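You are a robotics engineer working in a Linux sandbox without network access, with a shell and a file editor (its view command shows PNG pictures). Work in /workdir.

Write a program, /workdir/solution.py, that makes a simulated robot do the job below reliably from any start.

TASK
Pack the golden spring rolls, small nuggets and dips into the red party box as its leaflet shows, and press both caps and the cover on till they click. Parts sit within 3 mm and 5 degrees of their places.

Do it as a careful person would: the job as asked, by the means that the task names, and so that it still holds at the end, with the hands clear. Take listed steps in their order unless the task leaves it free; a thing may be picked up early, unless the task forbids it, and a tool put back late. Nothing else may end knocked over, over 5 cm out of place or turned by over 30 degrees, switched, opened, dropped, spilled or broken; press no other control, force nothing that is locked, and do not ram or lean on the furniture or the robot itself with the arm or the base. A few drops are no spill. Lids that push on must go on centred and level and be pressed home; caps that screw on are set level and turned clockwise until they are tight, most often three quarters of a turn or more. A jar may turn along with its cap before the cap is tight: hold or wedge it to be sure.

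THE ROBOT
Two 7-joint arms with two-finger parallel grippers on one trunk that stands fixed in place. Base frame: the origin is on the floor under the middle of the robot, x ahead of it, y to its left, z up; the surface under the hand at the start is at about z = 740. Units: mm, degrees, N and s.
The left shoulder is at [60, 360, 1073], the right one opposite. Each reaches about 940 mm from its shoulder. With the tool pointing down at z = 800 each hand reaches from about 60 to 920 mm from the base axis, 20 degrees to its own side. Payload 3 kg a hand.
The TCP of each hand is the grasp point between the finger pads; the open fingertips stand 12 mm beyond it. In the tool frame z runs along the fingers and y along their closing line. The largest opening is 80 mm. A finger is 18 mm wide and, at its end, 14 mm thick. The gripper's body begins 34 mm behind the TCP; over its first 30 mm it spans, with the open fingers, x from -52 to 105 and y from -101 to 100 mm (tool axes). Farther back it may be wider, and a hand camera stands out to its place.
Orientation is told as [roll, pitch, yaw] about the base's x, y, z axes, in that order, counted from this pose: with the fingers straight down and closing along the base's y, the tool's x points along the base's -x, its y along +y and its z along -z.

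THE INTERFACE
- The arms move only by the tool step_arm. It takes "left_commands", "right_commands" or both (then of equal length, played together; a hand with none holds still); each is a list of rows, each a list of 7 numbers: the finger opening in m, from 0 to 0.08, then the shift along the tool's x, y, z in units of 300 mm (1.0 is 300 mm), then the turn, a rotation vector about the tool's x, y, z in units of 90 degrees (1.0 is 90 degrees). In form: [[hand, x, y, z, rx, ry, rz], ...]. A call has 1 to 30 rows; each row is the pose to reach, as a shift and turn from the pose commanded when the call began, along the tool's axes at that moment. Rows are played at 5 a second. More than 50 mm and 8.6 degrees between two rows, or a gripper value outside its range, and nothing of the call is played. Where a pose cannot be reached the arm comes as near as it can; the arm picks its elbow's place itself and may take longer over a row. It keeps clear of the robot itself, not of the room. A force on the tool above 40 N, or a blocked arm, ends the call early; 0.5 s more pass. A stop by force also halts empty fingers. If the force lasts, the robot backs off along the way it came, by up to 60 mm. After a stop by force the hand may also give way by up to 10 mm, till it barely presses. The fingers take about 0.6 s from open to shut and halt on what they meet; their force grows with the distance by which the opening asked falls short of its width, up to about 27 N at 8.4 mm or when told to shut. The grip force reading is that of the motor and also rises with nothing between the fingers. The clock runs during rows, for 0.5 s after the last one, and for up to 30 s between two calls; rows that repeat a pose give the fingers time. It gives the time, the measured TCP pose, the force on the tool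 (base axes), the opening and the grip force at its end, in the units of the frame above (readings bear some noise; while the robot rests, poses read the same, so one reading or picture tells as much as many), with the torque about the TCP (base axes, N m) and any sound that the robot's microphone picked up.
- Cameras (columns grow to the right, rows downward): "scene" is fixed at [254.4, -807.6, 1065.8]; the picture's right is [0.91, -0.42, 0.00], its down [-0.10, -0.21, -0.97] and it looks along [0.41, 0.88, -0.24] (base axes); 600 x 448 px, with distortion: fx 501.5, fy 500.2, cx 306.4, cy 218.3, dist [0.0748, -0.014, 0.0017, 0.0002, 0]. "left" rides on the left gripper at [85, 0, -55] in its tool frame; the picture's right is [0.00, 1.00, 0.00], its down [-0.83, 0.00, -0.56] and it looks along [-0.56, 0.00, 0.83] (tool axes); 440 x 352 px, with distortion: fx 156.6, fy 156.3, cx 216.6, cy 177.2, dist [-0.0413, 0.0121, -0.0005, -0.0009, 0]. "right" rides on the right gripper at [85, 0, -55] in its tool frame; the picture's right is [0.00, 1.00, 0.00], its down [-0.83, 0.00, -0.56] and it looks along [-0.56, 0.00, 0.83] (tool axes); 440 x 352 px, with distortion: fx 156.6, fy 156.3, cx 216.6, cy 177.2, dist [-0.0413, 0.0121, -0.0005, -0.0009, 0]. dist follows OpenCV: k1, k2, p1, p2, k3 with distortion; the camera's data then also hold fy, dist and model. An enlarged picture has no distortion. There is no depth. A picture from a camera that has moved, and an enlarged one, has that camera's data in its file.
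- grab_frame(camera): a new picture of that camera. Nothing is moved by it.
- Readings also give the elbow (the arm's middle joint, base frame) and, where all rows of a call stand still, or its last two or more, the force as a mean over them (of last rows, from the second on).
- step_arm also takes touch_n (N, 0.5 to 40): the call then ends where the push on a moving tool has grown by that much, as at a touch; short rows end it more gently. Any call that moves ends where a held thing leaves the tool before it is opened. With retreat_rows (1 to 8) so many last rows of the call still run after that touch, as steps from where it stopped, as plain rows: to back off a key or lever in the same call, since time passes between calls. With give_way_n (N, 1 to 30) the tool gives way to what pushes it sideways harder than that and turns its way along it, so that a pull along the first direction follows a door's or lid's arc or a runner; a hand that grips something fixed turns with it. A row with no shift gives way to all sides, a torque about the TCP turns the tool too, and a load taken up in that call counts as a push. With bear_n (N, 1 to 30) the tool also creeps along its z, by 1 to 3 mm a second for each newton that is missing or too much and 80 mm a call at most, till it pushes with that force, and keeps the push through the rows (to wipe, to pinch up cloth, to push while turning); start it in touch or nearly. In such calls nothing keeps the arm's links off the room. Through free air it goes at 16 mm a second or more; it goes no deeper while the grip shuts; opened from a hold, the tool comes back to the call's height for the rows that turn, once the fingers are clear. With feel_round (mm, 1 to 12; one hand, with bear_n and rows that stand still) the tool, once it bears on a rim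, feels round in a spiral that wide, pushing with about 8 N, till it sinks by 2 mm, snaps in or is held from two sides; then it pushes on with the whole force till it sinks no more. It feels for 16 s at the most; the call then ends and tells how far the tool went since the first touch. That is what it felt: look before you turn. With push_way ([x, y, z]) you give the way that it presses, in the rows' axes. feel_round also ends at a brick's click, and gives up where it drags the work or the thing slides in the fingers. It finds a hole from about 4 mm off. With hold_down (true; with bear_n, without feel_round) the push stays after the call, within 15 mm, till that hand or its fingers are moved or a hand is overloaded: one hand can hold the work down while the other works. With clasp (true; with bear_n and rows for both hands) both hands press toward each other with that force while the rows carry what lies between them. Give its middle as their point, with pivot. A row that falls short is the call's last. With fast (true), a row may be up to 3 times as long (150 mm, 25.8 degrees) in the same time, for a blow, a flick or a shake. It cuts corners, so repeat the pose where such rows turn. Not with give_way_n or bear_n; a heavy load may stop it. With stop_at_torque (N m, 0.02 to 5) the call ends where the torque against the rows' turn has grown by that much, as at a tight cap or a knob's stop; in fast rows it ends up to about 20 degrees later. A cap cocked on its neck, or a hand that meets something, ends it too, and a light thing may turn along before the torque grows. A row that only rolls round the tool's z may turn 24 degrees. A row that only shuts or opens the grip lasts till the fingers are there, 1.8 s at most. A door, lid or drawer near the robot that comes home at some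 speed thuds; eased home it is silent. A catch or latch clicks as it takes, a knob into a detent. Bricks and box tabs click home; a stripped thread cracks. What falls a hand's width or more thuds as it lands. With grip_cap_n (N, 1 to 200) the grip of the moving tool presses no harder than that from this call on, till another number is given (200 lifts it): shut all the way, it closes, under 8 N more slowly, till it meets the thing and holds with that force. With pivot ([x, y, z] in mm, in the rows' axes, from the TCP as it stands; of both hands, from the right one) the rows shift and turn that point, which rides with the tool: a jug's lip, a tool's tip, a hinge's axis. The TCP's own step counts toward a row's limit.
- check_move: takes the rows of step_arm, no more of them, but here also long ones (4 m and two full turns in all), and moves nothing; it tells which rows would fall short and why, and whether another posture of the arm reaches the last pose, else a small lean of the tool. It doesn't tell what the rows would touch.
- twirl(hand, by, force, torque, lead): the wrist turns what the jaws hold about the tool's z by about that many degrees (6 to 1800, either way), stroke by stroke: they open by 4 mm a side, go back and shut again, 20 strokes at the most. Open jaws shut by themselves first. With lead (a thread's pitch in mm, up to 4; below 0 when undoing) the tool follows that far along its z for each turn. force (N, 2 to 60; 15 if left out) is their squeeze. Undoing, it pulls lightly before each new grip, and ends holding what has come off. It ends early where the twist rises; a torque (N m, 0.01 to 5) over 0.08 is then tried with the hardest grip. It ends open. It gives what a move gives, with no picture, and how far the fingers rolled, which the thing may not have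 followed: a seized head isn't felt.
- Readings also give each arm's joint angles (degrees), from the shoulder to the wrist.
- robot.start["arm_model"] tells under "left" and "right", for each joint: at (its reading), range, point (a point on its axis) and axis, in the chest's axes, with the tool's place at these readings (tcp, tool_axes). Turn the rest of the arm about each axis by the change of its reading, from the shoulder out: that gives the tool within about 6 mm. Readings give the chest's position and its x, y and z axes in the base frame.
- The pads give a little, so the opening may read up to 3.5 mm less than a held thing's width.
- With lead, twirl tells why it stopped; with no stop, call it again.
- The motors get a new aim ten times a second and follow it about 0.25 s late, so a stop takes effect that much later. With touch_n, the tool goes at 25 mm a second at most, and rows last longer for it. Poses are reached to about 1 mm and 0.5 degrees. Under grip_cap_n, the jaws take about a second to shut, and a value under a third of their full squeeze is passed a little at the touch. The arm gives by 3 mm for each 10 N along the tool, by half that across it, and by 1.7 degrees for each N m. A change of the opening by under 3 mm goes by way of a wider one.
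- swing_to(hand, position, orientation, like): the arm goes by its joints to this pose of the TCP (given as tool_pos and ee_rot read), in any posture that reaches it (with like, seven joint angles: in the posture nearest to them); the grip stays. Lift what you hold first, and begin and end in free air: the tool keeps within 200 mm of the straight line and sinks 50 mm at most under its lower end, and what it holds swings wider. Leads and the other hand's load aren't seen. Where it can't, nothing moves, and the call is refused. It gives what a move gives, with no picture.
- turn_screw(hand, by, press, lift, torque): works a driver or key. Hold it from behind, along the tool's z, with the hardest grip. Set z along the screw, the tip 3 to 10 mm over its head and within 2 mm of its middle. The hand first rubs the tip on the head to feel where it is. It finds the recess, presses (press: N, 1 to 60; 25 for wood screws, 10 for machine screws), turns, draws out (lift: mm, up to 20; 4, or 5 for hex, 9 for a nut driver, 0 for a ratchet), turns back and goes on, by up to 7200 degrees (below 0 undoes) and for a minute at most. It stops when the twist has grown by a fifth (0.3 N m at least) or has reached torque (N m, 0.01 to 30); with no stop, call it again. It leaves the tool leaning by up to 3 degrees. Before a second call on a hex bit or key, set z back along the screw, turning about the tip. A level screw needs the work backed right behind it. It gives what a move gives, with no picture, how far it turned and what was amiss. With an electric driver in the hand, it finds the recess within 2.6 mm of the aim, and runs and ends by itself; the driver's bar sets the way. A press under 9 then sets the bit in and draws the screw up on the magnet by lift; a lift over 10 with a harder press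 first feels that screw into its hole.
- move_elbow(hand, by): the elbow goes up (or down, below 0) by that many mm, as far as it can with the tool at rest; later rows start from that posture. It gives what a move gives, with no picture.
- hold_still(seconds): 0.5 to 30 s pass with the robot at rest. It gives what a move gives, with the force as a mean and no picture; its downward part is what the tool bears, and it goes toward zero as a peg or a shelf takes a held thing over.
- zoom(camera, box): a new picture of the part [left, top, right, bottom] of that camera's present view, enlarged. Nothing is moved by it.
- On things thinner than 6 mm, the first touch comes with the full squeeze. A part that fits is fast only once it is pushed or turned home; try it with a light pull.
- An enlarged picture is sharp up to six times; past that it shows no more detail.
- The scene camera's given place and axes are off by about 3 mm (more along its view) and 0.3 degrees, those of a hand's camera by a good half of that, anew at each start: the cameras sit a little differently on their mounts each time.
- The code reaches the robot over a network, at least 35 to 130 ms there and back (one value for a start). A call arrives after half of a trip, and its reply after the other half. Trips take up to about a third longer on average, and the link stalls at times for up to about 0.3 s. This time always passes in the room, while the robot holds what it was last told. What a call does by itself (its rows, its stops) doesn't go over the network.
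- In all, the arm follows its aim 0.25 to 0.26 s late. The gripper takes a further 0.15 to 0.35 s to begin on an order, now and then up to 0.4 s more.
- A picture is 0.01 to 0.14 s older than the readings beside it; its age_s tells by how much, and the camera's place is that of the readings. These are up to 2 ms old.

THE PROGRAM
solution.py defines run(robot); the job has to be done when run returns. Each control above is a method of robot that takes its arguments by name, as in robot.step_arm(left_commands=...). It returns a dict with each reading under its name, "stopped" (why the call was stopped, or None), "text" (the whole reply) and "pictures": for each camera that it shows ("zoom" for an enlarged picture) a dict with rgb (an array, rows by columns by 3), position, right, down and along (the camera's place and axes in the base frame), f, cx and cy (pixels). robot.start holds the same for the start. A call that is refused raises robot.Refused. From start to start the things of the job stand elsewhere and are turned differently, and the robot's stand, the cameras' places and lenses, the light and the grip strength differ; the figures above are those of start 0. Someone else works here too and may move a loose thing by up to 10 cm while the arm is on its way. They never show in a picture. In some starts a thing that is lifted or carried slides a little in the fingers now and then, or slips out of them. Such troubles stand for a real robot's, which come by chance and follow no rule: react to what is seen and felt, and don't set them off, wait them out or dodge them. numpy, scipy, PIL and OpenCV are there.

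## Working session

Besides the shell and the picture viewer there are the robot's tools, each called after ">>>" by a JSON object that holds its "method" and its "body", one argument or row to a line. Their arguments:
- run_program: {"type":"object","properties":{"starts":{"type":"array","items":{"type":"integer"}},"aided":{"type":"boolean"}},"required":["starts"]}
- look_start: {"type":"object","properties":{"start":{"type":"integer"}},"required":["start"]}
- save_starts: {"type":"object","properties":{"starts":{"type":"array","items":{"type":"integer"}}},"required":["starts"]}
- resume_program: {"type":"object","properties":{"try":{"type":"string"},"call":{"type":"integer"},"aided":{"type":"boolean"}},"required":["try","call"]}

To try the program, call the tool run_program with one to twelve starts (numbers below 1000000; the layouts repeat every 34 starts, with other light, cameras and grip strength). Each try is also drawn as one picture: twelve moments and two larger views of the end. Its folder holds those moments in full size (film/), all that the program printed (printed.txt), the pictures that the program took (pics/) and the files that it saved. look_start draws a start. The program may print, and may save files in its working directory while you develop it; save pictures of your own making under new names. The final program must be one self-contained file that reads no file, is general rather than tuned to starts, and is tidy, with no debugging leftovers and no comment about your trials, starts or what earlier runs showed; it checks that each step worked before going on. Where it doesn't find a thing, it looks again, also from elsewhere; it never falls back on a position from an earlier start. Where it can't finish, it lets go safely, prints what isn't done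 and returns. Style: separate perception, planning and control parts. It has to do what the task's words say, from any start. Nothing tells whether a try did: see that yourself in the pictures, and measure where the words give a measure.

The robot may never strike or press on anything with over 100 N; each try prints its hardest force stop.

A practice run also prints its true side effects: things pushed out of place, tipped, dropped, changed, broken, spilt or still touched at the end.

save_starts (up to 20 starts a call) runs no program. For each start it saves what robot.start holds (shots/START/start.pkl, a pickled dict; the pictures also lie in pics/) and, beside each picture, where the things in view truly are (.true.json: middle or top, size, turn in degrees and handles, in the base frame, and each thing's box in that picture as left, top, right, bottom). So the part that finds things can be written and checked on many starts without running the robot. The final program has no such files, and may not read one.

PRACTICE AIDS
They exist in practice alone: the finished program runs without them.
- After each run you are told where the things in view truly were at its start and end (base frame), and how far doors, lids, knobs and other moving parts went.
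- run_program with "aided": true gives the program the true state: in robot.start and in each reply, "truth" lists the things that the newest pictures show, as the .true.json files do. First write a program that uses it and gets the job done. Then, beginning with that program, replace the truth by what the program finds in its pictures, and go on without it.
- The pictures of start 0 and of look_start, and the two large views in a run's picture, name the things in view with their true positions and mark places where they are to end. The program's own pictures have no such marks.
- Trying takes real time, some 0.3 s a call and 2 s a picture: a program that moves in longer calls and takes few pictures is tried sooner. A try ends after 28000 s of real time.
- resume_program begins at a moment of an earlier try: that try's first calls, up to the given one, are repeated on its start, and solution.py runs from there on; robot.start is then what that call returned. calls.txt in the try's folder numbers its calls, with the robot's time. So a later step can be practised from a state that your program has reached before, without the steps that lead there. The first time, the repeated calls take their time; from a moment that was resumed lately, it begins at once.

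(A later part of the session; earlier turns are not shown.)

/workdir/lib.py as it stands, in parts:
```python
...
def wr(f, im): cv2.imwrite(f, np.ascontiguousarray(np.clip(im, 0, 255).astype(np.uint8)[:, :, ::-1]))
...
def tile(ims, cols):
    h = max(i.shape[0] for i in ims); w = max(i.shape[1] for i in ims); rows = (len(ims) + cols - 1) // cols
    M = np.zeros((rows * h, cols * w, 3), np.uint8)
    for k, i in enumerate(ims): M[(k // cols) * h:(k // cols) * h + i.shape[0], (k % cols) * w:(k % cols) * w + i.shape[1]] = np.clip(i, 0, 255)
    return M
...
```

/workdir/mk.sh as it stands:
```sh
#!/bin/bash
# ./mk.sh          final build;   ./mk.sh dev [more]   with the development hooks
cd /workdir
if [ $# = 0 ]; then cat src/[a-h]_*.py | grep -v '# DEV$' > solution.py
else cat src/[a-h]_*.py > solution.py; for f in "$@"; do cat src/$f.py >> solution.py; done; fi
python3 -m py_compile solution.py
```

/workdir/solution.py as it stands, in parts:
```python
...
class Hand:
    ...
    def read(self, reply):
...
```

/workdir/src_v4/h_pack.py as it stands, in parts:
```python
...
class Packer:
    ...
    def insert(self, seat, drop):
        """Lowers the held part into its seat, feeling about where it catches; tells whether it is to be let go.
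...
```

```bash
cd /workdir && f=runs/033_start145/log.txt; awk -F'[][ ]' '$2>=84 && $2<=112' $f | sed 's/  */ /g' | cut -c1-170; echo ...; awk -F'[][ ]' '$2>=518 && $2<=545' $f | sed 's/  */ /g' | cut -c1-170; echo ...;  awk -F'[][ ]' '$2>=608 && $2<=640' $f | sed 's/  */ /g' | cut -c1-170; sed -n '/== review/,$p' $f | grep CHECK | sed 's/  */ /g' | cut -c1-170
```

```text
[88 151] descend [-0.9 -0.2 0.3 -0.1 -0.1 -0.1] [-1.3 1.3 0.6]
[89 153] gap 3.4 [ 0.5 -0.2 -0.4]
[93 158] box v027 [-0.1 -0. 0. -0. ] 0.98 0.98 [1. 0.5 0.4] T[0.4 0.7 0. 0.2] t0
[93 158] held T[-2.5 -0.5 0.6 0.5] t0
[97 164] ! ['stopped in row 6 (left hand): TOUCH now ']
[97 164] descend [ 0. -0.6 -45.7 -0. -0.3 -0.2] [-0.6 -0.3 0.2]
[97 164] CAUGHT (0, 0) 45.69999999999993
[100 171] ! ['stopped in row 21 (left hand): TOUCH now']
[100 171] descend [-0.9 0.1 0.2 -0.2 -0. 0.2] [0.4 0. 0. ]
[101 172] let go 13.7 [ 0.1 0. -0.6]
[105 178] box v028 [-0.6 0.1 0. -0.1] 1.00 1.00 [0.7 0.5 0.3] T[-0. 0.6 0. 0.3] t0
[106 178] CHECK v029 [ 0.1 -0.1 0. 0. ] 1.00 1 T[-0.4 0.1 0. 0.3] t0
[106 178] == rack (-91.9, 0, 4, 90, 0.0)
[106 178] sightings rack [(0.66, 771.5, 204.5), (0.33, 500.0, -188.5), (0.28, 498.5, -284.5), (0.28, 629.0, 426.5), (0.27, 882.5, 255.5), (0.26, 815.0, 492.5), (0.26, 884
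[108 188] close rack v030 0.62 [771. 205.9 739.3 83.8] 0.95 0 T[ 0.1 -0. 0.7 0.2] t0
[108 188] plan ('left', array([771. , 205.9, 758.3, -96.2]), array([ 582.7, 210.8, 763. , -178.3]))
[110 193] over z 739.7 0.07
[110 193] over v031 [770.8 205.8 740. 83.8] 0.94 T[ 0.2 -0.2 0. 0.2] t0 alone 0.93 [-0.1 -0.1 0. -0. ]
...
[523 926] descend [ 0.4 0.2 0.6 -0.1 -0. 0.2] [-0.5 -0.3 0.1]
[524 929] ! ['stopped in row 3 (right hand): the held thing left the tool; the commanded pose is now the measured one']
[525 930] gap 50.0 [ 0.6 -0.2 -0.8]
[529 935] box v097 [-0.2 -0.4 0. 0.1] 0.80 0.80 [0.9 0.5 0.3] T[-0.4 0.6 0. 0.1] t0
[529 935] held T[0.8 0.1 0.3 0. ] t1
[534 944] descend [ 0.2 -0.2 0.5 -0.1 -0. 0.2] [-0.2 1.1 -1.4]
[535 946] let go 52.0 [-0.4 -0.5 0.3]
[539 952] box v098 [ 1.1 2.3 0. -0.2] 0.98 0.98 [1. 0.7 0.5] T[-0.4 -0.7 0. 0.2] t0
[540 952] CHECK v099 [ 0.1 1. 0. -0. ] 1.00 1 T[0.4 1.2 0. 0. ] t0
[540 952] == chili dip (116.9, -42.5, 4, 214, 7)
[540 952] sightings chili dip [(0.88, 754.0, 77.5)]
[544 963] close chili dip v100 0.95 [754.5 76.4 739.4 -0. ] 1.00 0 T[ 0.5 -0.4 0.6 -0. ] t0
[544 963] plan ('left', array([754.5, 76.4, 775.4, -40. ]), array([548.8, -0.6, 780. , -54.2]))
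...
[609 1079] over z 742.5 0.19
[609 1079] over v109 [ 601.7 -216.4 744. -0. ] 0.75 T? alone 1.00 [-0.9 -0.1 0. -0. ]
[617 1092] descend [-0.4 -0.1 0.7 0.1 -0.1 0. ] [0.5 0.6 0.4]
[618 1097] gap 0.0 [ 0.4 -0.4 0.1]
[619 1099] PICK FAILED [-0.5 -0.1 0.7 0.1 -0.1 0. ] [ 0.3 -0.2 -0.5]
[623 1104] around cap [[674.2, -179.8]]
[625 1106] close cap v111 1.00 [ 673.3 -180.6 742.1 -0. ] 1.00 0 T?
[625 1106] plan ('right', array([ 673.3, -180.6, 758.1, 20. ]), array([632.4, 1.6, 786. , 57.8]))
[627 1108] over z 742.8 0.18
[627 1108] over v112 [ 673.1 -180.7 744. -0. ] 0.93 T? alone 1.00 [-0.5 0. 0. -0. ]
[632 1118] descend [0.1 0.3 0. 0.3 0.2 0.1] [0.2 0.8 0.6]
[633 1120] gap 55.8 [0. 0.8 0.4]
[637 1126] cup v113 [ 0.5 0.1 -26. -0. ] 0.99
[692 1214] CHECK v124 [-1. -0.4 0. -0.4] 0.95 1 T[-0.7 -0.6 0. 0.2] t0
[695 1217] CHECK v126 [-0.6 0. 0. -0.2] 0.98 1 T[-0.7 0.6 0. 0.2] t0
[698 1220] CHECK v128 [-1.2 -0.1 0. 0.2] 0.97 1 T[-1.3 0.5 0. 0.2] t0
[701 1224] CHECK v130 [ 0.7 0.7 0. -0.2] 0.96 1 T[0.6 1.6 0. 0.1] t0
[704 1228] CHECK v132 [ 0.6 -0.6 0. -0.3] 0.88 1 T[ 0.7 -0.5 -0.5 -0.8] t0
[707 1232] CHECK v134 [ 0.8 -0.4 0. 1. ] 0.87 1 T[ 1.1 -0.5 -0.5 1.2] t0
[710 1237] CHECK v136 [0.7 0.8 0. 1.3] 0.90 1 T[ 0.8 1.3 -0.5 1.2] t0
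[713 1241] CHECK v138 [-0.6 0.5 0. 0.6] 0.87 1 T[-0.2 0.3 -0.5 1.2] t0
[716 1245] CHECK v140 [ 0.3 0.7 0. -0.1] 0.88 1 T[ 0.3 1.1 -0.5 0.2] t0
[719 1250] CHECK v142 [-0.4 0.4 0. -0. ] 0.89 1 T[ 0.6 0.6 -0.5 0.2] t0
[722 1255] CHECK v144 [ 0.6 0.2 0. -0. ] 1.00 1 T?
[725 1257] CHECK v146 [0.5 0.1 0. 0. ] 1.00 1 T?
[755 1312] CHECK v151 [-0.2 0.6 0. -0.2] 0.66 1 T?
```

```bash
cd /workdir && ./mk.sh && wc -l solution.py && awk 'length>120{print FILENAME": "FNR": "length}' solution.py; grep -n -E "DEV|log\(|dev_|open\(|truth|pickle|p4|versus" solution.py | grep -v "np.log"; python3 -m pyflakes solution.py 2>&1 | head; python3 - <<'EOF'
import ast,re,collections
src=open('/workdir/solution.py').read(); t=ast.parse(src)
names=[n.name for n in ast.walk(t) if isinstance(n,(ast.FunctionDef,ast.ClassDef))]
names+=[x.id for n in t.body if isinstance(n,ast.Assign) for tt in n.targets for x in ast.walk(tt) if isinstance(x,ast.Name)]
for n in set(names):
    if len(re.findall(r'\b'+n+r'\b',src))<2: print('unused',n)
for f in ast.walk(t):
    if isinstance(f,ast.FunctionDef):
        st={x.id for x in ast.walk(f) if isinstance(x,ast.Name) and isinstance(x.ctx,ast.Store)}|{a.arg for a in f.args.args}
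        ld={x.id for x in ast.walk(f) if isinstance(x,ast.Name) and isinstance(x.ctx,ast.Load)}
        if st-ld-{'_','self'}: print(f.name,st-ld-{'_','self'})
EOF
```

```text
1449 solution.py
103:# Channels of u = log(r / g), v = log(g / b) and the log brightness, all counted from the wood's.
python3.13: No module named pyflakes
unused run
box_edges {'eye'}
cup_edges {'eye'}
cover_edges {'eye'}
```

>>> {"method": "run_program", "body": {
  "starts": [20,21,22,23,24,25,26]
}}

```text
start 20: the program ran to its end; ended at 1365 s after 765 calls; force stops 0; side effects: none; picture: runs/034_start20/film.png
truly, at the start (base frame, mm): party box middle [580.0, 132.0, 766.0], turned -90.0 degrees; gold divider middle [632.0, 349.0, 768.0], turned -89.0 degrees; gold divider middle [633.0, 319.0, 768.0], turned -89.0 degrees; roll rack middle [756.0, 205.0, 749.0], turned -5.0 degrees; golden spring roll middle [558.0, -152.0, 755.0], turned -2.0 degrees; golden spring roll middle [557.0, -200.0, 755.0], turned -7.0 degrees; golden spring roll middle [550.0, -247.0, 755.0], turned -3.0 degrees; golden spring roll middle [549.0, -295.0, 755.0], turned -8.0 degrees; small nugget middle [655.0, -168.0, 754.0], turned 3.0 degrees; small nugget middle [650.0, -232.0, 754.0], turned -15.0 degrees; small nugget middle [644.0, -296.0, 754.0], turned -1.0 degrees; small nugget middle [723.0, -174.0, 754.0], turned -11.0 degrees; small nugget middle [717.0, -238.0, 754.0], turned 7.0 degrees; small nugget middle [712.0, -302.0, 754.0], turned -8.0 degrees; chili dip cup middle [748.0, 59.0, 756.0], turned -120.0 degrees; mustard dip cup middle [761.0, -35.0, 756.0], turned -78.0 degrees
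truly, at the end (base frame, mm): party box middle [580.0, 133.0, 766.0], turned -90.0 degrees; gold divider middle [580.0, 166.0, 766.0], turned -90.0 degrees; gold divider middle [579.0, 52.0, 766.0], turned -90.0 degrees; roll rack middle [580.0, 225.0, 753.0], turned -90.0 degrees; golden spring roll middle [637.0, 225.0, 763.0], turned -90.0 degrees; golden spring roll middle [561.0, 226.0, 763.0], turned -90.0 degrees; golden spring roll middle [599.0, 225.0, 763.0], turned -90.0 degrees; golden spring roll middle [522.0, 225.0, 763.0], turned -90.0 degrees; small nugget middle [637.0, 136.0, 754.0], turned -1.0 degrees; small nugget middle [522.0, 80.0, 754.0], turned 0.0 degrees; small nugget middle [635.0, 81.0, 754.0], turned 0.0 degrees; small nugget middle [524.0, 136.0, 754.0], turned 1.0 degrees; small nugget middle [579.0, 137.0, 754.0], turned 0.0 degrees; small nugget middle [580.0, 80.0, 754.0], turned 1.0 degrees; dip cup cap middle [538.0, 17.0, 775.0], turned 3.0 degrees; dip cup cap middle [623.0, 17.0, 775.0], turned -15.0 degrees

start 21: the program ran to its end; ended at 1443 s after 783 calls; force stops 0; side effects: none; picture: runs/034_start21/film.png
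truly, at the start (base frame, mm): party box middle [556.0, 99.0, 766.0], turned -104.0 degrees; gold divider middle [623.0, 340.0, 768.0], turned -92.0 degrees; gold divider middle [621.0, 310.0, 768.0], turned -92.0 degrees; roll rack middle [773.0, 194.0, 749.0], turned 0.0 degrees; golden spring roll middle [563.0, -134.0, 755.0], turned 0.0 degrees; golden spring roll middle [564.0, -182.0, 755.0], turned -5.0 degrees; golden spring roll middle [559.0, -230.0, 755.0], turned -1.0 degrees; golden spring roll middle [559.0, -278.0, 755.0], turned -6.0 degrees; small nugget middle [661.0, -146.0, 754.0], turned 5.0 degrees; small nugget middle [658.0, -210.0, 754.0], turned -13.0 degrees; small nugget middle [655.0, -274.0, 754.0], turned 1.0 degrees; small nugget middle [729.0, -150.0, 754.0], turned -9.0 degrees; small nugget middle [726.0, -214.0, 754.0], turned 9.0 degrees; small nugget middle [723.0, -278.0, 754.0], turned -6.0 degrees; chili dip cup middle [811.0, 69.0, 756.0], turned -84.0 degrees; mustard dip cup middle [786.0, -21.0, 756.0], turned -84.0 degrees
truly, at the end (base frame, mm): party box middle [558.0, 100.0, 766.0], turned -104.0 degrees; gold divider middle [566.0, 131.0, 766.0], turned -104.0 degrees; gold divider middle [538.0, 21.0, 766.0], turned -104.0 degrees; roll rack middle [581.0, 189.0, 753.0], turned -105.0 degrees; golden spring roll middle [636.0, 175.0, 763.0], turned -104.0 degrees; golden spring roll middle [526.0, 203.0, 763.0], turned -105.0 degrees; golden spring roll middle [600.0, 184.0, 763.0], turned -104.0 degrees; golden spring roll middle [562.0, 193.0, 763.0], turned -104.0 degrees; small nugget middle [614.0, 87.0, 754.0], turned -15.0 degrees; small nugget middle [560.0, 102.0, 754.0], turned -14.0 degrees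; small nugget middle [601.0, 34.0, 754.0], turned -14.0 degrees; small nugget middle [504.0, 116.0, 754.0], turned -14.0 degrees; small nugget middle [545.0, 48.0, 754.0], turned -14.0 degrees; small nugget middle [491.0, 63.0, 754.0], turned -14.0 degrees; dip cup cap middle [571.0, -24.0, 775.0], turned -33.0 degrees; dip cup cap middle [489.0, -2.0, 775.0], turned -11.0 degrees

start 22: the program ran to its end; ended at 1468 s after 773 calls; force stops 0; side effects: none; picture: runs/034_start22/film.png
truly, at the start (base frame, mm): party box middle [572.0, 92.0, 766.0], turned -104.0 degrees; gold divider middle [629.0, 321.0, 768.0], turned -92.0 degrees; gold divider middle [628.0, 291.0, 768.0], turned -92.0 degrees; roll rack middle [780.0, 190.0, 749.0], turned 0.0 degrees; golden spring roll middle [545.0, -161.0, 755.0], turned 7.0 degrees; golden spring roll middle [551.0, -208.0, 755.0], turned 2.0 degrees; golden spring roll middle [551.0, -257.0, 755.0], turned 6.0 degrees; golden spring roll middle [558.0, -304.0, 755.0], turned 1.0 degrees; small nugget middle [643.0, -162.0, 754.0], turned 12.0 degrees; small nugget middle [648.0, -226.0, 754.0], turned -6.0 degrees; small nugget middle [652.0, -290.0, 754.0], turned 8.0 degrees; small nugget middle [711.0, -158.0, 754.0], turned -2.0 degrees; small nugget middle [715.0, -222.0, 754.0], turned 16.0 degrees; small nugget middle [720.0, -285.0, 754.0], turned 1.0 degrees; chili dip cup middle [782.0, 58.0, 756.0], turned -101.0 degrees; mustard dip cup middle [791.0, -56.0, 756.0], turned -95.0 degrees
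truly, at the end (base frame, mm): party box middle [569.0, 92.0, 766.0], turned -104.0 degrees; gold divider middle [578.0, 123.0, 766.0], turned -104.0 degrees; gold divider middle [549.0, 12.0, 766.0], turned -104.0 degrees; roll rack middle [592.0, 181.0, 753.0], turned -104.0 degrees; golden spring roll middle [647.0, 166.0, 763.0], turned -104.0 degrees; golden spring roll middle [537.0, 195.0, 763.0], turned -104.0 degrees; golden spring roll middle [610.0, 176.0, 763.0], turned -104.0 degrees; golden spring roll middle [573.0, 185.0, 763.0], turned -104.0 degrees; small nugget middle [625.0, 80.0, 754.0], turned -15.0 degrees; small nugget middle [502.0, 54.0, 754.0], turned -13.0 degrees; small nugget middle [571.0, 95.0, 754.0], turned -13.0 degrees; small nugget middle [516.0, 108.0, 754.0], turned -13.0 degrees; small nugget middle [613.0, 26.0, 754.0], turned -14.0 degrees; small nugget middle [557.0, 41.0, 754.0], turned -13.0 degrees; dip cup cap middle [500.0, -11.0, 775.0], turned -19.0 degrees; dip cup cap middle [583.0, -32.0, 775.0], turned -53.0 degrees

start 23: the program ran to its end; ended at 1500 s after 860 calls; force stops 1, the hardest at 40 N; side effects: none; picture: runs/034_start23/film.png
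truly, at the start (base frame, mm): party box middle [587.0, 113.0, 766.0], turned -93.0 degrees; gold divider middle [570.0, 337.0, 768.0], turned -98.0 degrees; gold divider middle [566.0, 307.0, 768.0], turned -98.0 degrees; roll rack middle [760.0, 201.0, 749.0], turned 0.0 degrees; golden spring roll middle [581.0, -114.0, 755.0], turned 2.0 degrees; golden spring roll middle [583.0, -162.0, 755.0], turned -3.0 degrees; golden spring roll middle [579.0, -210.0, 755.0], turned 1.0 degrees; golden spring roll middle [581.0, -258.0, 755.0], turned -4.0 degrees; small nugget middle [679.0, -124.0, 754.0], turned 7.0 degrees; small nugget middle [677.0, -188.0, 754.0], turned -11.0 degrees; small nugget middle [676.0, -252.0, 754.0], turned 3.0 degrees; small nugget middle [747.0, -125.0, 754.0], turned -7.0 degrees; small nugget middle [745.0, -189.0, 754.0], turned 11.0 degrees; small nugget middle [744.0, -253.0, 754.0], turned -4.0 degrees; chili dip cup middle [787.0, 72.0, 756.0], turned -72.0 degrees; mustard dip cup middle [802.0, -12.0, 756.0], turned -106.0 degrees
truly, at the end (base frame, mm): party box middle [588.0, 112.0, 766.0], turned -93.0 degrees; gold divider middle [585.0, 31.0, 766.0], turned -93.0 degrees; gold divider middle [590.0, 144.0, 766.0], turned -93.0 degrees; roll rack middle [594.0, 203.0, 753.0], turned -93.0 degrees; golden spring roll middle [651.0, 200.0, 763.0], turned -93.0 degrees; golden spring roll middle [575.0, 204.0, 763.0], turned -92.0 degrees; golden spring roll middle [613.0, 203.0, 763.0], turned -93.0 degrees; golden spring roll middle [537.0, 207.0, 763.0], turned -93.0 degrees; small nugget middle [645.0, 112.0, 754.0], turned -4.0 degrees; small nugget middle [586.0, 60.0, 754.0], turned -2.0 degrees; small nugget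 middle [589.0, 116.0, 754.0], turned -2.0 degrees; small nugget middle [533.0, 117.0, 754.0], turned -2.0 degrees; small nugget middle [642.0, 57.0, 754.0], turned -4.0 degrees; small nugget middle [530.0, 62.0, 754.0], turned -1.0 degrees; dip cup cap middle [539.0, -2.0, 775.0], turned 4.0 degrees; dip cup cap middle [624.0, -7.0, 775.0], turned -51.0 degrees

start 24: the program ran to its end; ended at 1679 s after 941 calls; force stops 0; side effects: none; picture: runs/034_start24/film.png
truly, at the start (base frame, mm): party box middle [597.0, 107.0, 766.0], turned -98.0 degrees; gold divider middle [636.0, 339.0, 768.0], turned -88.0 degrees; gold divider middle [637.0, 309.0, 768.0], turned -88.0 degrees; roll rack middle [779.0, 181.0, 749.0], turned 0.0 degrees; golden spring roll middle [483.0, -123.0, 755.0], turned 1.0 degrees; golden spring roll middle [484.0, -171.0, 755.0], turned -4.0 degrees; golden spring roll middle [479.0, -219.0, 755.0], turned 0.0 degrees; golden spring roll middle [481.0, -267.0, 755.0], turned -5.0 degrees; small nugget middle [581.0, -134.0, 754.0], turned 6.0 degrees; small nugget middle [578.0, -198.0, 754.0], turned -12.0 degrees; small nugget middle [576.0, -262.0, 754.0], turned 2.0 degrees; small nugget middle [649.0, -137.0, 754.0], turned -8.0 degrees; small nugget middle [646.0, -201.0, 754.0], turned 10.0 degrees; small nugget middle [644.0, -265.0, 754.0], turned -5.0 degrees; chili dip cup middle [758.0, 39.0, 756.0], turned -85.0 degrees; mustard dip cup middle [780.0, -52.0, 756.0], turned -87.0 degrees
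truly, at the end (base frame, mm): party box middle [594.0, 107.0, 766.0], turned -99.0 degrees; gold divider middle [581.0, 25.0, 766.0], turned -99.0 degrees; gold divider middle [599.0, 138.0, 766.0], turned -99.0 degrees; roll rack middle [609.0, 199.0, 753.0], turned -99.0 degrees; golden spring roll middle [590.0, 201.0, 763.0], turned -99.0 degrees; golden spring roll middle [627.0, 194.0, 763.0], turned -99.0 degrees; golden spring roll middle [665.0, 190.0, 763.0], turned -99.0 degrees; golden spring roll middle [552.0, 206.0, 763.0], turned -99.0 degrees; small nugget middle [651.0, 101.0, 754.0], turned -10.0 degrees; small nugget middle [587.0, 55.0, 754.0], turned -9.0 degrees; small nugget middle [642.0, 46.0, 754.0], turned -8.0 degrees; small nugget middle [532.0, 63.0, 754.0], turned -8.0 degrees; small nugget middle [538.0, 117.0, 754.0], turned -8.0 degrees; small nugget middle [595.0, 110.0, 754.0], turned -9.0 degrees; dip cup cap middle [619.0, -15.0, 775.0], turned -26.0 degrees; dip cup cap middle [535.0, -2.0, 775.0], turned -8.0 degrees

start 25: the program ran to its end; ended at 530 s after 260 calls; force stops 0; side effects: none; picture: runs/034_start25/film.png
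truly, at the start (base frame, mm): party box middle [584.0, 112.0, 766.0], turned -100.0 degrees; gold divider middle [595.0, 344.0, 768.0], turned -86.0 degrees; gold divider middle [597.0, 314.0, 768.0], turned -86.0 degrees; roll rack middle [780.0, 190.0, 749.0], turned 0.0 degrees; golden spring roll middle [502.0, -154.0, 755.0], turned 15.0 degrees; golden spring roll middle [515.0, -200.0, 755.0], turned 10.0 degrees; golden spring roll middle [522.0, -248.0, 755.0], turned 14.0 degrees; golden spring roll middle [534.0, -294.0, 755.0], turned 9.0 degrees; small nugget middle [600.0, -142.0, 754.0], turned 20.0 degrees; small nugget middle [613.0, -205.0, 754.0], turned 2.0 degrees; small nugget middle [626.0, -267.0, 754.0], turned 16.0 degrees; small nugget middle [666.0, -128.0, 754.0], turned 6.0 degrees; small nugget middle [679.0, -191.0, 754.0], turned 24.0 degrees; small nugget middle [692.0, -253.0, 754.0], turned 9.0 degrees; chili dip cup middle [805.0, 69.0, 756.0], turned -88.0 degrees; mustard dip cup middle [809.0, -37.0, 756.0], turned -79.0 degrees
truly, at the end (base frame, mm): party box middle [585.0, 113.0, 766.0], turned -100.0 degrees; gold divider middle [570.0, 32.0, 766.0], turned -100.0 degrees; gold divider middle [590.0, 145.0, 766.0], turned -100.0 degrees; roll rack middle [642.0, 196.0, 783.0], turned -100.0 degrees; golden spring roll middle [502.0, -154.0, 755.0], turned 15.0 degrees; golden spring roll middle [515.0, -200.0, 755.0], turned 10.0 degrees; golden spring roll middle [522.0, -248.0, 755.0], turned 14.0 degrees; golden spring roll middle [534.0, -294.0, 755.0], turned 9.0 degrees; small nugget middle [600.0, -142.0, 754.0], turned 20.0 degrees; small nugget middle [613.0, -205.0, 754.0], turned 2.0 degrees; small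 nugget middle [626.0, -267.0, 754.0], turned 16.0 degrees; small nugget middle [666.0, -128.0, 754.0], turned 6.0 degrees; small nugget middle [679.0, -191.0, 754.0], turned 24.0 degrees; small nugget middle [692.0, -253.0, 754.0], turned 9.0 degrees; chili dip cup middle [805.0, 69.0, 756.0], turned -88.0 degrees; mustard dip cup middle [809.0, -37.0, 756.0], turned -79.0 degrees
Stopped: no rack was found
Not done: the rack at (-92, 0) in the box is not packed.
Not done: the roll at (-92, 57) in the box is not packed.
Not done: the roll at (-92, 19) in the box is not packed.
Not done: the roll at (-92, -19) in the box is not packed.
Not done: the roll at (-92, -57) in the box is not packed.
Not done: the nugget at (-3, 57) in the box is not packed.
Not done: the nugget at (53, 57) in the box is not packed.
Not done: the nugget at (-3, 0) in the box is not packed.
Not done: the nugget at (53, 0) in the box is not packed.
Not done: the nugget at (-3, -57) in the box is not packed.
Not done: the nugget at (53, -57) in the box is not packed.
Not done: the mustard dip at (117, 42) in the box is not packed.
Not done: the chili dip at (117, -42) in the box is not packed.
Not done: the cap at (117, 42) in the box is not packed.
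Not done: the cap at (117, -42) in the box is not packed.
Not done: the cover at (0, 0) in the box is not packed.

start 26: the program ran to its end; ended at 1629 s after 924 calls; force stops 0; side effects: none; picture: runs/034_start26/film.png
truly, at the start (base frame, mm): party box middle [570.0, 104.0, 766.0], turned -82.0 degrees; gold divider middle [649.0, 336.0, 768.0], turned -86.0 degrees; gold divider middle [651.0, 306.0, 768.0], turned -86.0 degrees; roll rack middle [760.0, 192.0, 749.0], turned -2.0 degrees; golden spring roll middle [562.0, -128.0, 755.0], turned -6.0 degrees; golden spring roll middle [557.0, -176.0, 755.0], turned -11.0 degrees; golden spring roll middle [547.0, -223.0, 755.0], turned -7.0 degrees; golden spring roll middle [543.0, -271.0, 755.0], turned -12.0 degrees; small nugget middle [657.0, -151.0, 754.0], turned -1.0 degrees; small nugget middle [648.0, -214.0, 754.0], turned -19.0 degrees; small nugget middle [638.0, -277.0, 754.0], turned -5.0 degrees; small nugget middle [725.0, -161.0, 754.0], turned -15.0 degrees; small nugget middle [715.0, -225.0, 754.0], turned 3.0 degrees; small nugget middle [705.0, -288.0, 754.0], turned -12.0 degrees; chili dip cup middle [797.0, 59.0, 756.0], turned -77.0 degrees; mustard dip cup middle [795.0, -18.0, 756.0], turned -100.0 degrees
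truly, at the end (base frame, mm): party box middle [572.0, 102.0, 766.0], turned -82.0 degrees; gold divider middle [568.0, 134.0, 766.0], turned -82.0 degrees; gold divider middle [583.0, 21.0, 766.0], turned -82.0 degrees; roll rack middle [561.0, 191.0, 753.0], turned -82.0 degrees; golden spring roll middle [617.0, 201.0, 763.0], turned -82.0 degrees; golden spring roll middle [504.0, 184.0, 763.0], turned -82.0 degrees; golden spring roll middle [579.0, 196.0, 763.0], turned -82.0 degrees; golden spring roll middle [542.0, 192.0, 763.0], turned -82.0 degrees; small nugget middle [636.0, 58.0, 754.0], turned 7.0 degrees; small nugget middle [578.0, 49.0, 754.0], turned 8.0 degrees; small nugget middle [629.0, 113.0, 754.0], turned 9.0 degrees; small nugget middle [524.0, 42.0, 754.0], turned 9.0 degrees; small nugget middle [573.0, 104.0, 754.0], turned 8.0 degrees; small nugget middle [517.0, 97.0, 754.0], turned 9.0 degrees; dip cup cap middle [546.0, -21.0, 775.0], turned -66.0 degrees; dip cup cap middle [630.0, -9.0, 775.0], turned -41.0 degrees
```

View /workdir/runs/034_start25/film.png

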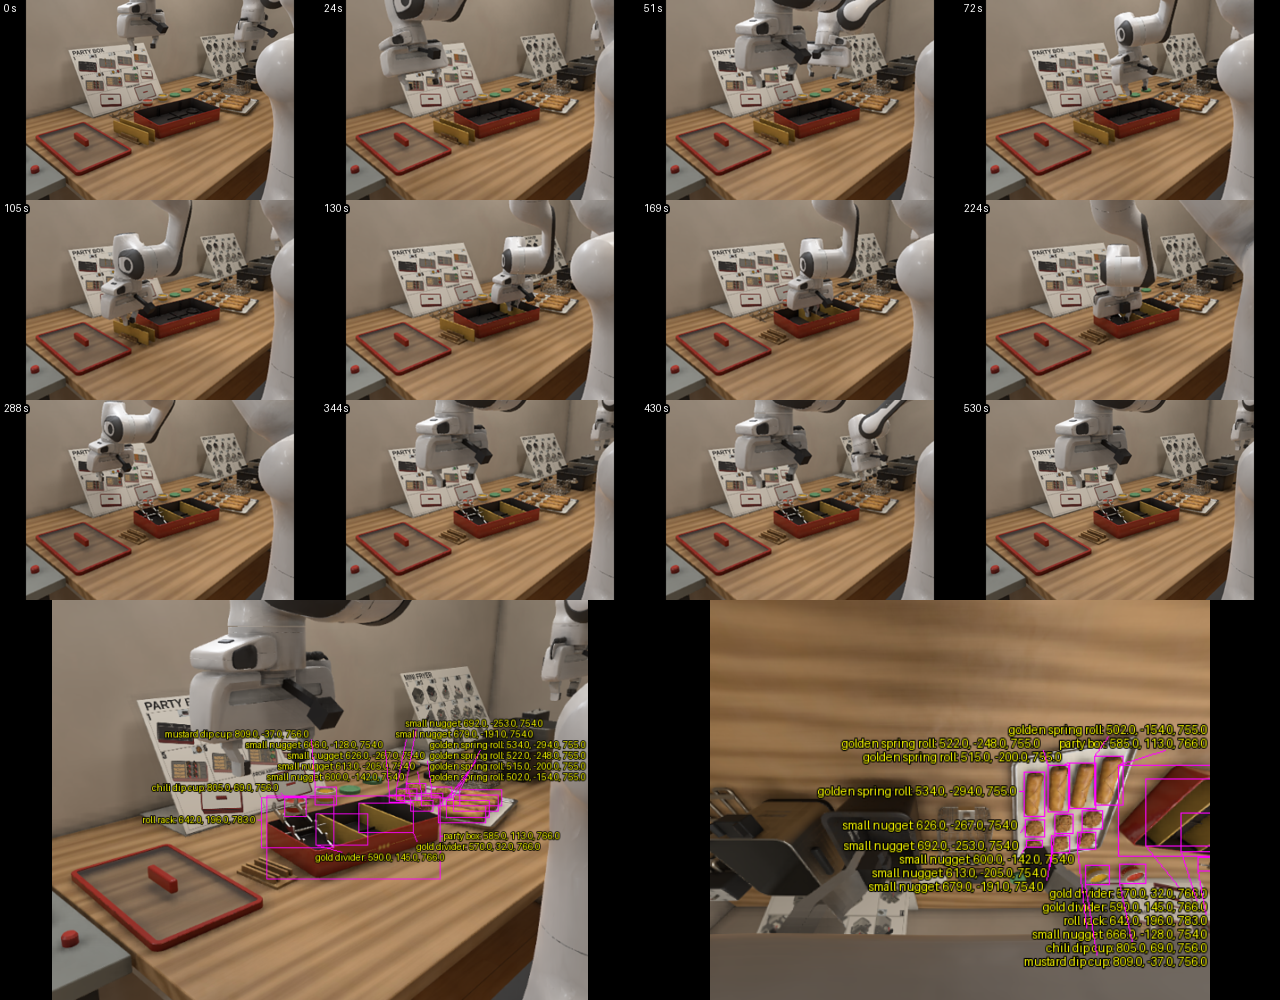

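```bash
cd /workdir && ls runs/034_start25 runs/034_start25/pics | head -20; sed -n 108,135p runs/034_start25/calls.txt | cut -c1-200; grep -n -i "left the\|40 N\|limit" runs/034_start2*/calls.txt | cut -c1-220
```

```text
runs/034_start25:
calls.txt
film
film.png
pics
printed.txt
solution.py

runs/034_start25/pics:
000_left.json
000_left.png
000_right.json
000_right.png
000_scene.json
000_scene.png
001_left.json
001_left.png
002_right.json
002_right.png
007_zoom.json
108 208.1 s step_arm
109 212.3 s step_arm
110 212.4 s grab_frame
111 214.7 s step_arm
112 215.7 s step_arm
113 216.7 s step_arm
114 217.7 s step_arm
115 222.2 s step_arm
116 223.6 s step_arm
117 225.1 s step_arm
118 226.1 s step_arm
119 231.3 s step_arm
120 233.3 s step_arm
121 235.4 s swing_to
122 239.2 s step_arm
123 239.3 s grab_frame
124 240.1 s zoom
125 244.3 s step_arm
126 244.4 s grab_frame
127 245.1 s zoom
128 250.6 s step_arm
129 250.7 s grab_frame
130 251.8 s zoom
131 256.0 s step_arm
132 256.1 s grab_frame
133 259.5 s step_arm
134 259.6 s zoom
135 264.9 s step_arm
```

```bash
cd /workdir && ls runs/034_start25/pics/*.png | sed -n 26,40p | xargs -n1 basename | tr '\n' ' '; ls runs/034_start25/film; python3 - <<'EOF'
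from lib import *
fs=[f for f in sorted(glob.glob('runs/034_start25/pics/*.png')) if 100<=int(os.path.basename(f)[:3])<=127]
ims=[cv2.resize(cv2.imread(f)[:,:,::-1],(440,352)) for f in fs]
print([os.path.basename(f) for f in fs])
fl=sorted(glob.glob('runs/034_start25/film/*'))
wr('viz/a.png',tile(ims[:6],3))
EOF
```

```text
066_zoom.png 077_left.png 091_left.png 092_zoom.png 095_zoom.png 097_zoom.png 108_left.png 117_left.png 118_zoom.png 121_zoom.png 123_zoom.png 136_left.png 151_left.png 152_zoom.png 154_left.png 00_0s.png
01_24s.png
02_51s.png
03_72s.png
04_105s.png
05_130s.png
06_169s.png
07_224s.png
08_288s.png
09_344s.png
10_430s.png
11_530s.png
['108_left.png', '117_left.png', '118_zoom.png', '121_zoom.png', '123_zoom.png']
```

View /workdir/viz/a.png

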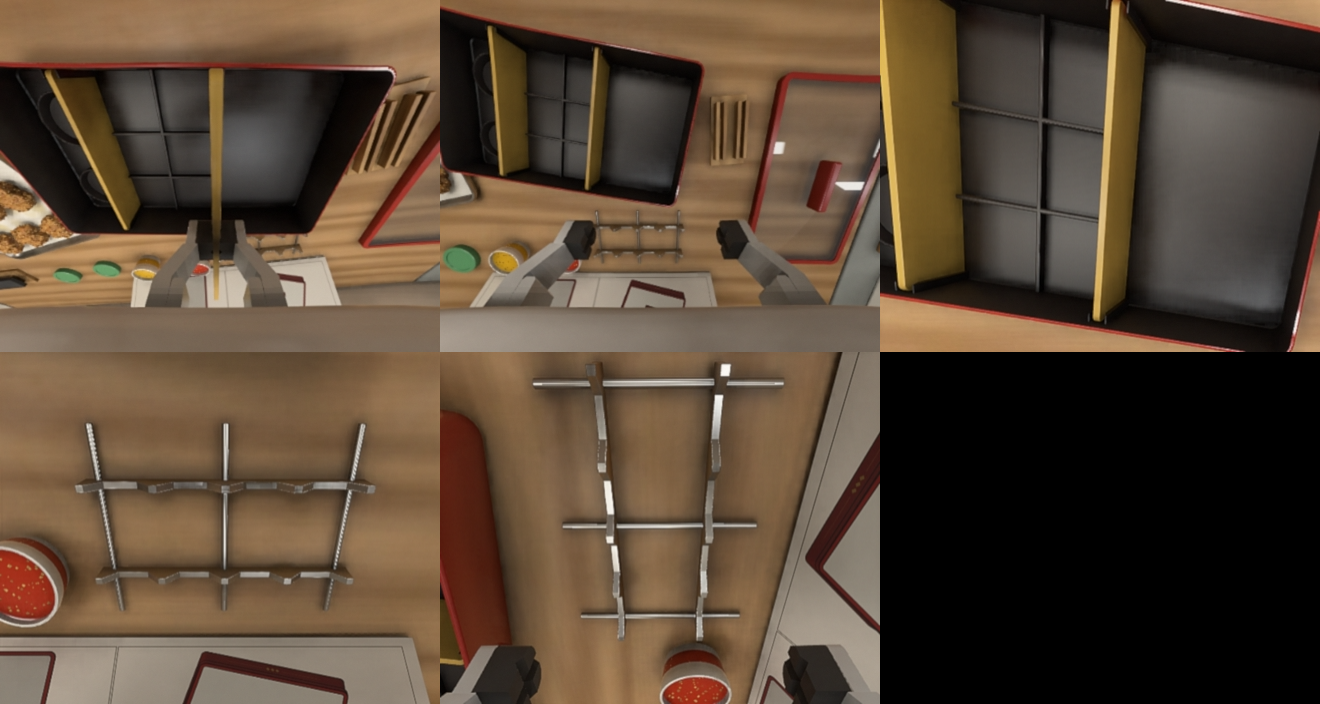

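```bash
cd /workdir && python3 - <<'EOF'
from lib import *
fs=[f for f in sorted(glob.glob('runs/034_start25/pics/*.png')) if 130<=int(os.path.basename(f)[:3])][:5]
ims=[cv2.resize(cv2.imread(f)[:,:,::-1],(440,352)) for f in fs]
print([os.path.basename(f) for f in fs])
ims.insert(1,cv2.resize(cv2.imread('runs/034_start25/film/07_224s.png')[:,:,::-1][130:330,130:380],(440,352)))
wr('viz/a.png',tile(ims[:6],3))
EOF
sed -n 98,125p runs/034_start25/calls.txt | tr '\n' ';'; ./mk.sh dev
```

```text
['136_left.png', '151_left.png', '152_zoom.png', '154_left.png', '155_zoom.png']
98 191.5 s step_arm;99 191.6 s zoom;100 194.8 s step_arm;101 199.2 s step_arm;102 200.2 s step_arm;103 201.2 s step_arm;104 202.2 s step_arm;105 203.2 s step_arm;106 205.5 s step_arm;107 206.9 s step_arm;108 208.1 s step_arm;109 212.3 s step_arm;110 212.4 s grab_frame;111 214.7 s step_arm;112 215.7 s step_arm;113 216.7 s step_arm;114 217.7 s step_arm;115 222.2 s step_arm;116 223.6 s step_arm;117 225.1 s step_arm;118 226.1 s step_arm;119 231.3 s step_arm;120 233.3 s step_arm;121 235.4 s swing_to;122 239.2 s step_arm;123 239.3 s grab_frame;124 240.1 s zoom;125 244.3 s step_arm;
```

View /workdir/viz/a.png

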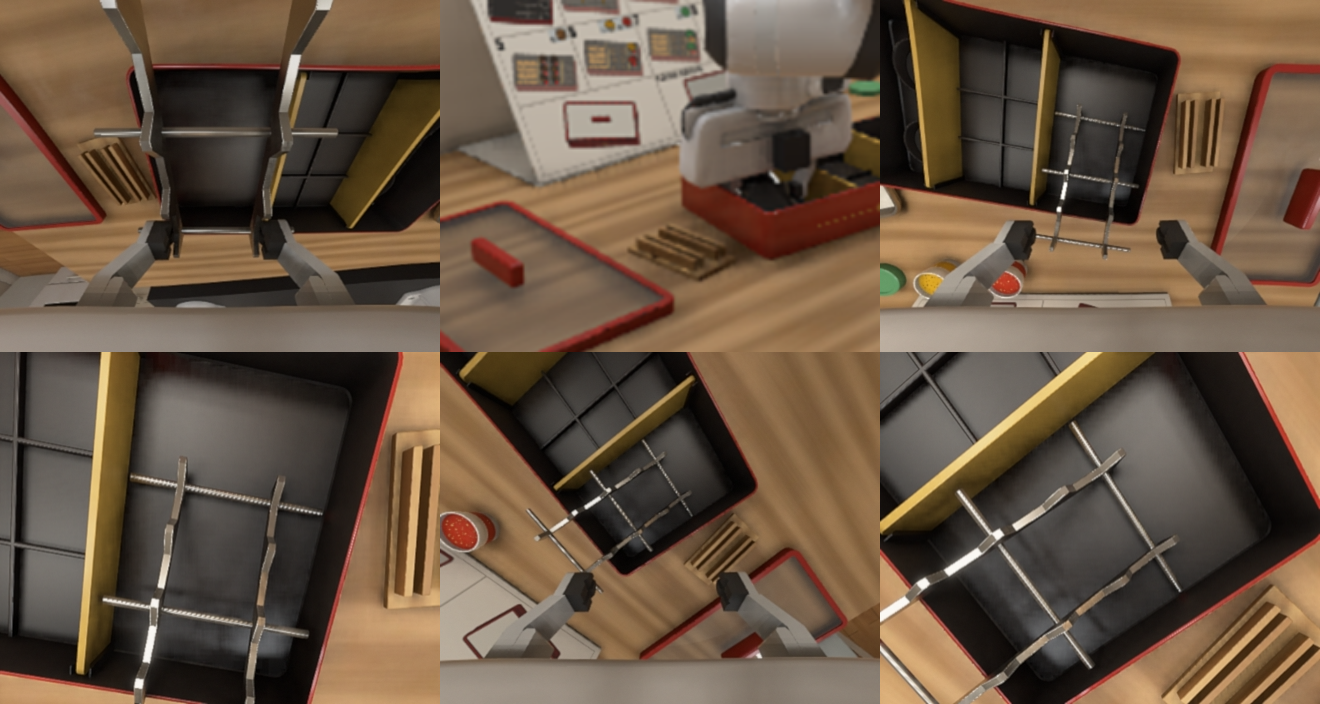

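>>> {"method": "run_program", "body": {
  "starts": [25],
  "aided": true
}}

```text
start 25: the program ran to its end; ended at 1397 s after 768 calls; force stops 0; side effects: none; picture: runs/035_start25/film.png
truly, at the start (base frame, mm): party box middle [584.0, 112.0, 766.0], turned -100.0 degrees; gold divider middle [595.0, 344.0, 768.0], turned -86.0 degrees; gold divider middle [597.0, 314.0, 768.0], turned -86.0 degrees; roll rack middle [780.0, 190.0, 749.0], turned 0.0 degrees; golden spring roll middle [502.0, -154.0, 755.0], turned 15.0 degrees; golden spring roll middle [515.0, -200.0, 755.0], turned 10.0 degrees; golden spring roll middle [522.0, -248.0, 755.0], turned 14.0 degrees; golden spring roll middle [534.0, -294.0, 755.0], turned 9.0 degrees; small nugget middle [600.0, -142.0, 754.0], turned 20.0 degrees; small nugget middle [613.0, -205.0, 754.0], turned 2.0 degrees; small nugget middle [626.0, -267.0, 754.0], turned 16.0 degrees; small nugget middle [666.0, -128.0, 754.0], turned 6.0 degrees; small nugget middle [679.0, -191.0, 754.0], turned 24.0 degrees; small nugget middle [692.0, -253.0, 754.0], turned 9.0 degrees; chili dip cup middle [805.0, 69.0, 756.0], turned -88.0 degrees; mustard dip cup middle [809.0, -37.0, 756.0], turned -79.0 degrees
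truly, at the end (base frame, mm): party box middle [582.0, 110.0, 766.0], turned -100.0 degrees; gold divider middle [568.0, 30.0, 766.0], turned -100.0 degrees; gold divider middle [588.0, 142.0, 766.0], turned -100.0 degrees; roll rack middle [599.0, 202.0, 753.0], turned -100.0 degrees; golden spring roll middle [655.0, 191.0, 763.0], turned -99.0 degrees; golden spring roll middle [579.0, 203.0, 763.0], turned -100.0 degrees; golden spring roll middle [617.0, 197.0, 763.0], turned -100.0 degrees; golden spring roll middle [542.0, 210.0, 763.0], turned -100.0 degrees; small nugget middle [584.0, 113.0, 754.0], turned -11.0 degrees; small nugget middle [518.0, 68.0, 754.0], turned -10.0 degrees; small nugget middle [641.0, 104.0, 754.0], turned -9.0 degrees; small nugget middle [575.0, 59.0, 754.0], turned -10.0 degrees; small nugget middle [630.0, 48.0, 754.0], turned -9.0 degrees; small nugget middle [527.0, 123.0, 754.0], turned -10.0 degrees; dip cup cap middle [603.0, -12.0, 775.0], turned -55.0 degrees; dip cup cap middle [522.0, 3.0, 775.0], turned 4.0 degrees
```

```bash
cd /workdir && cat > solution.py <<'EOF'
def run(robot):
    print('\n'.join(l for l in robot.start['text'].split('\n') if not l.startswith(('right', 'chest', 'truth')))[:1200])
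    r = robot.grab_frame(camera='scene')
    print([(t['name'], t['centre'], t['yaw'], t['tilt']) for t in r['truth'] if 'rack' in t['name']])
EOF
awk -F'[][ ]' '$2>=100 && $2<=126' runs/035_start25/log.txt | sed 's/  */ /g' | cut -c1-150; awk '$1>=104 && $1<=122' runs/035_start25/joints.txt
```

```text
[101 190] over z 740.0 0.07
[101 190] over v031 [780. 190. 740. 89.9] 0.93 T[ 0. -0. 0. 0.1] t0 alone 0.93 [-0.3 -0. 0. 0. ]
[107 201] descend [ 0.3 -0.3 -0.5 0. -0.1 0. ] [ 0.5 0.3 -1.3]
[108 203] gap 56.1 [-0.2 -0.1 0.1]
[112 210] box v032 [-0.7 -0.1 0. -0.2] 0.88 0.88 [1.2 0.7 0.5] T[-0.1 0.5 0. 0.3] t0
[112 210] held T[0.2 0.1 0.1 0. ] t1
[115 218] ! ['stopped in row 20 (left hand): TOUCH now']
[115 218] descend [ 0.2 -1. -3.6 0.1 0.1 0.1] [ 0.5 0.4 -0.5]
[116 220] let go 59.6 [ 0.1 -0.3 -0.1]
[118 222] ASKEW left
[123 235] box v033 [-1.5 0.2 0. 0.2] 0.98 0.98 [0.9 0.6 0.5] T[0.5 0.1 0. 0.1] t0
[124 235] CHECK v034 [ 0.5 0.7 0. -0.4] 0.90 0 T[0.7 1.2 0. 0.1] t0
[124 235] == roll (-91.9, 57, 11.5, 0, 34)
[124 235] sightings roll [(0.91, 500.0, -154.0), (0.9, 520.0, -248.0), (0.88, 516.0, -200.0), (0.87, 528.0, 636.0), (0.87, 532.0, -294.0), (0.63, 560.
[126 243] close roll v035 0.87 [ 501.7 -154.3 743.5 14.4] 0.98 0 T[ 0.3 0.2 -0. 0.6] t0
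[126 243] plan ('left', array([ 501.7, -154.3, 763.5, 14.4]), array([ 654.3, 192.9, 771.5, -100.1]))
104 left -2.9 62.1 22.9 72.7 -26.4 50.3 -64.2 375.6 342.4 1153.3 779.6 188.7 758.4 0.0 -0.1 -90.1 step_arm
105 left -2.9 62.2 22.9 72.5 -26.4 50.4 -64.4 377.4 342.7 1154.9 780.5 189.2 758.6 0.0 -0.1 -90.1 step_arm
106 left -3.1 61.9 22.9 72.9 -26.4 50.3 -64.3 376.8 344.4 1155.3 779.7 190.4 759.6 0.0 -0.1 -90.1 step_arm
107 left -3.1 61.9 22.9 72.9 -26.4 50.3 -64.3 376.8 344.4 1155.3 779.7 190.3 759.5 0.0 -0.1 -90.1 step_arm
108 left -2.6 62.0 22.5 72.5 -26.7 50.6 -64.0 375.1 342.3 1152.7 780.1 189.9 759.2 0.1 0.5 -90.1 step_arm
109 left -3.2 59.1 23.2 74.2 -26.0 52.0 -64.1 371.8 345.6 1168.8 779.5 189.6 783.7 0.0 0.4 -90.1 step_arm
110 left -4.5 51.6 25.1 76.0 -23.8 57.6 -65.0 357.3 348.4 1213.7 780.2 189.7 859.9 0.0 0.5 -90.1 step_arm
111 left -32.5 32.3 49.2 122.6 -38.3 41.7 -147.6 275.5 423.1 1311.1 598.8 199.8 859.4 -0.5 0.0 170.0 step_arm
113 left -29.4 36.5 44.8 122.2 -42.8 38.3 -145.2 294.7 428.3 1294.3 596.7 200.3 821.1 -0.1 0.1 169.6 step_arm
114 left -29.3 36.7 44.5 121.9 -42.9 38.3 -145.3 295.7 426.0 1291.1 598.2 201.7 820.0 -0.1 0.0 169.6 step_arm
115 left -24.6 42.9 38.3 119.6 -48.7 34.2 -141.8 320.3 423.0 1261.3 598.4 202.3 767.1 -0.1 0.1 169.6 step_arm
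116 left -24.5 42.9 38.4 119.4 -48.4 34.8 -142.0 320.2 421.9 1261.2 598.5 202.2 767.3 -0.2 -0.2 169.6 step_arm
117 left -26.5 40.1 40.9 120.6 -45.9 36.4 -143.5 308.9 423.2 1274.6 598.2 202.0 790.3 -0.2 -0.2 169.6 step_arm
118 left -32.9 31.9 49.3 122.7 -37.4 41.8 -148.9 272.0 425.4 1314.2 599.3 202.8 861.5 -0.3 -0.1 169.6 step_arm
119 left -51.0 -24.6 44.8 151.7 22.9 48.8 -53.3 55.5 265.4 1385.6 456.4 411.3 980.7 -0.1 0.1 -28.7 step_arm
120 left -56.5 -32.6 43.6 153.2 26.5 54.9 -33.7 40.1 227.9 1369.8 428.9 447.8 1002.9 0.3 0.3 0.2 step_arm
121 left -13.2 -23.7 -0.6 154.6 -0.3 49.1 -13.6 8.3 350.1 1395.8 429.7 450.4 999.6 0.0 0.0 -0.1 swing_to
122 left 3.7 37.8 11.9 92.3 -2.6 70.0 15.8 311.8 326.1 1271.4 659.1 201.2 870.4 0.0 20.0 0.1 step_arm
```

>>> {"method": "resume_program", "body": {
  "try": "034_start25",
  "call": 118,
  "aided": true
}}

```text
start 25: the program ran to its end; ended at 224 s after 1 calls; force stops 0; side effects: none; picture: runs/036_start25/film.png
truly, at the start (base frame, mm): party box middle [584.0, 112.0, 766.0], turned -100.0 degrees; gold divider middle [595.0, 344.0, 768.0], turned -86.0 degrees; gold divider middle [597.0, 314.0, 768.0], turned -86.0 degrees; roll rack middle [780.0, 190.0, 749.0], turned 0.0 degrees; golden spring roll middle [502.0, -154.0, 755.0], turned 15.0 degrees; golden spring roll middle [515.0, -200.0, 755.0], turned 10.0 degrees; golden spring roll middle [522.0, -248.0, 755.0], turned 14.0 degrees; golden spring roll middle [534.0, -294.0, 755.0], turned 9.0 degrees; small nugget middle [600.0, -142.0, 754.0], turned 20.0 degrees; small nugget middle [613.0, -205.0, 754.0], turned 2.0 degrees; small nugget middle [626.0, -267.0, 754.0], turned 16.0 degrees; small nugget middle [666.0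, -128.0, 754.0], turned 6.0 degrees; small nugget middle [679.0, -191.0, 754.0], turned 24.0 degrees; small nugget middle [692.0, -253.0, 754.0], turned 9.0 degrees; chili dip cup middle [805.0, 69.0, 756.0], turned -88.0 degrees; mustard dip cup middle [809.0, -37.0, 756.0], turned -79.0 degrees
truly, at the end (base frame, mm): party box middle [585.0, 113.0, 766.0], turned -100.0 degrees; gold divider middle [570.0, 32.0, 766.0], turned -100.0 degrees; gold divider middle [591.0, 145.0, 766.0], turned -100.0 degrees; roll rack middle [641.0, 195.0, 783.0], turned -100.0 degrees; golden spring roll middle [502.0, -154.0, 755.0], turned 15.0 degrees; golden spring roll middle [515.0, -200.0, 755.0], turned 10.0 degrees; golden spring roll middle [522.0, -248.0, 755.0], turned 14.0 degrees; golden spring roll middle [534.0, -294.0, 755.0], turned 9.0 degrees; small nugget middle [600.0, -142.0, 754.0], turned 20.0 degrees; small nugget middle [613.0, -205.0, 754.0], turned 2.0 degrees; small nugget middle [626.0, -267.0, 754.0], turned 16.0 degrees; small nugget middle [666.0, -128.0, 754.0], turned 6.0 degrees; small nugget middle [679.0, -191.0, 754.0], turned 24.0 degrees; small nugget middle [692.0, -253.0, 754.0], turned 9.0 degrees; chili dip cup middle [805.0, 69.0, 756.0], turned -88.0 degrees; mustard dip cup middle [809.0, -37.0, 756.0], turned -79.0 degrees
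t: 224.3
left_tool_pos: [602.0, 202.1, 862.2]
left_ee_rot: [-0.1, 0.4, 169.6]
left_force: [1.1, 0.5, 0.1]
left_wrist_torque: [-0.03, 0.02, -0.01]
left_finger_gap: 59.8
left_gripper_force: 0.1
left_joint angles: [-33.2, 32.2, 49.6, 122.5, -38.0, 41.4, -148.6]
left_elbow: [273.2, 424.0, 1312.1]
left joints allow a turn about the tool's z of: [70.0, -330.0]
[('roll rack', [641.0, 195.0, 783.0], -100.0, 23)]
```

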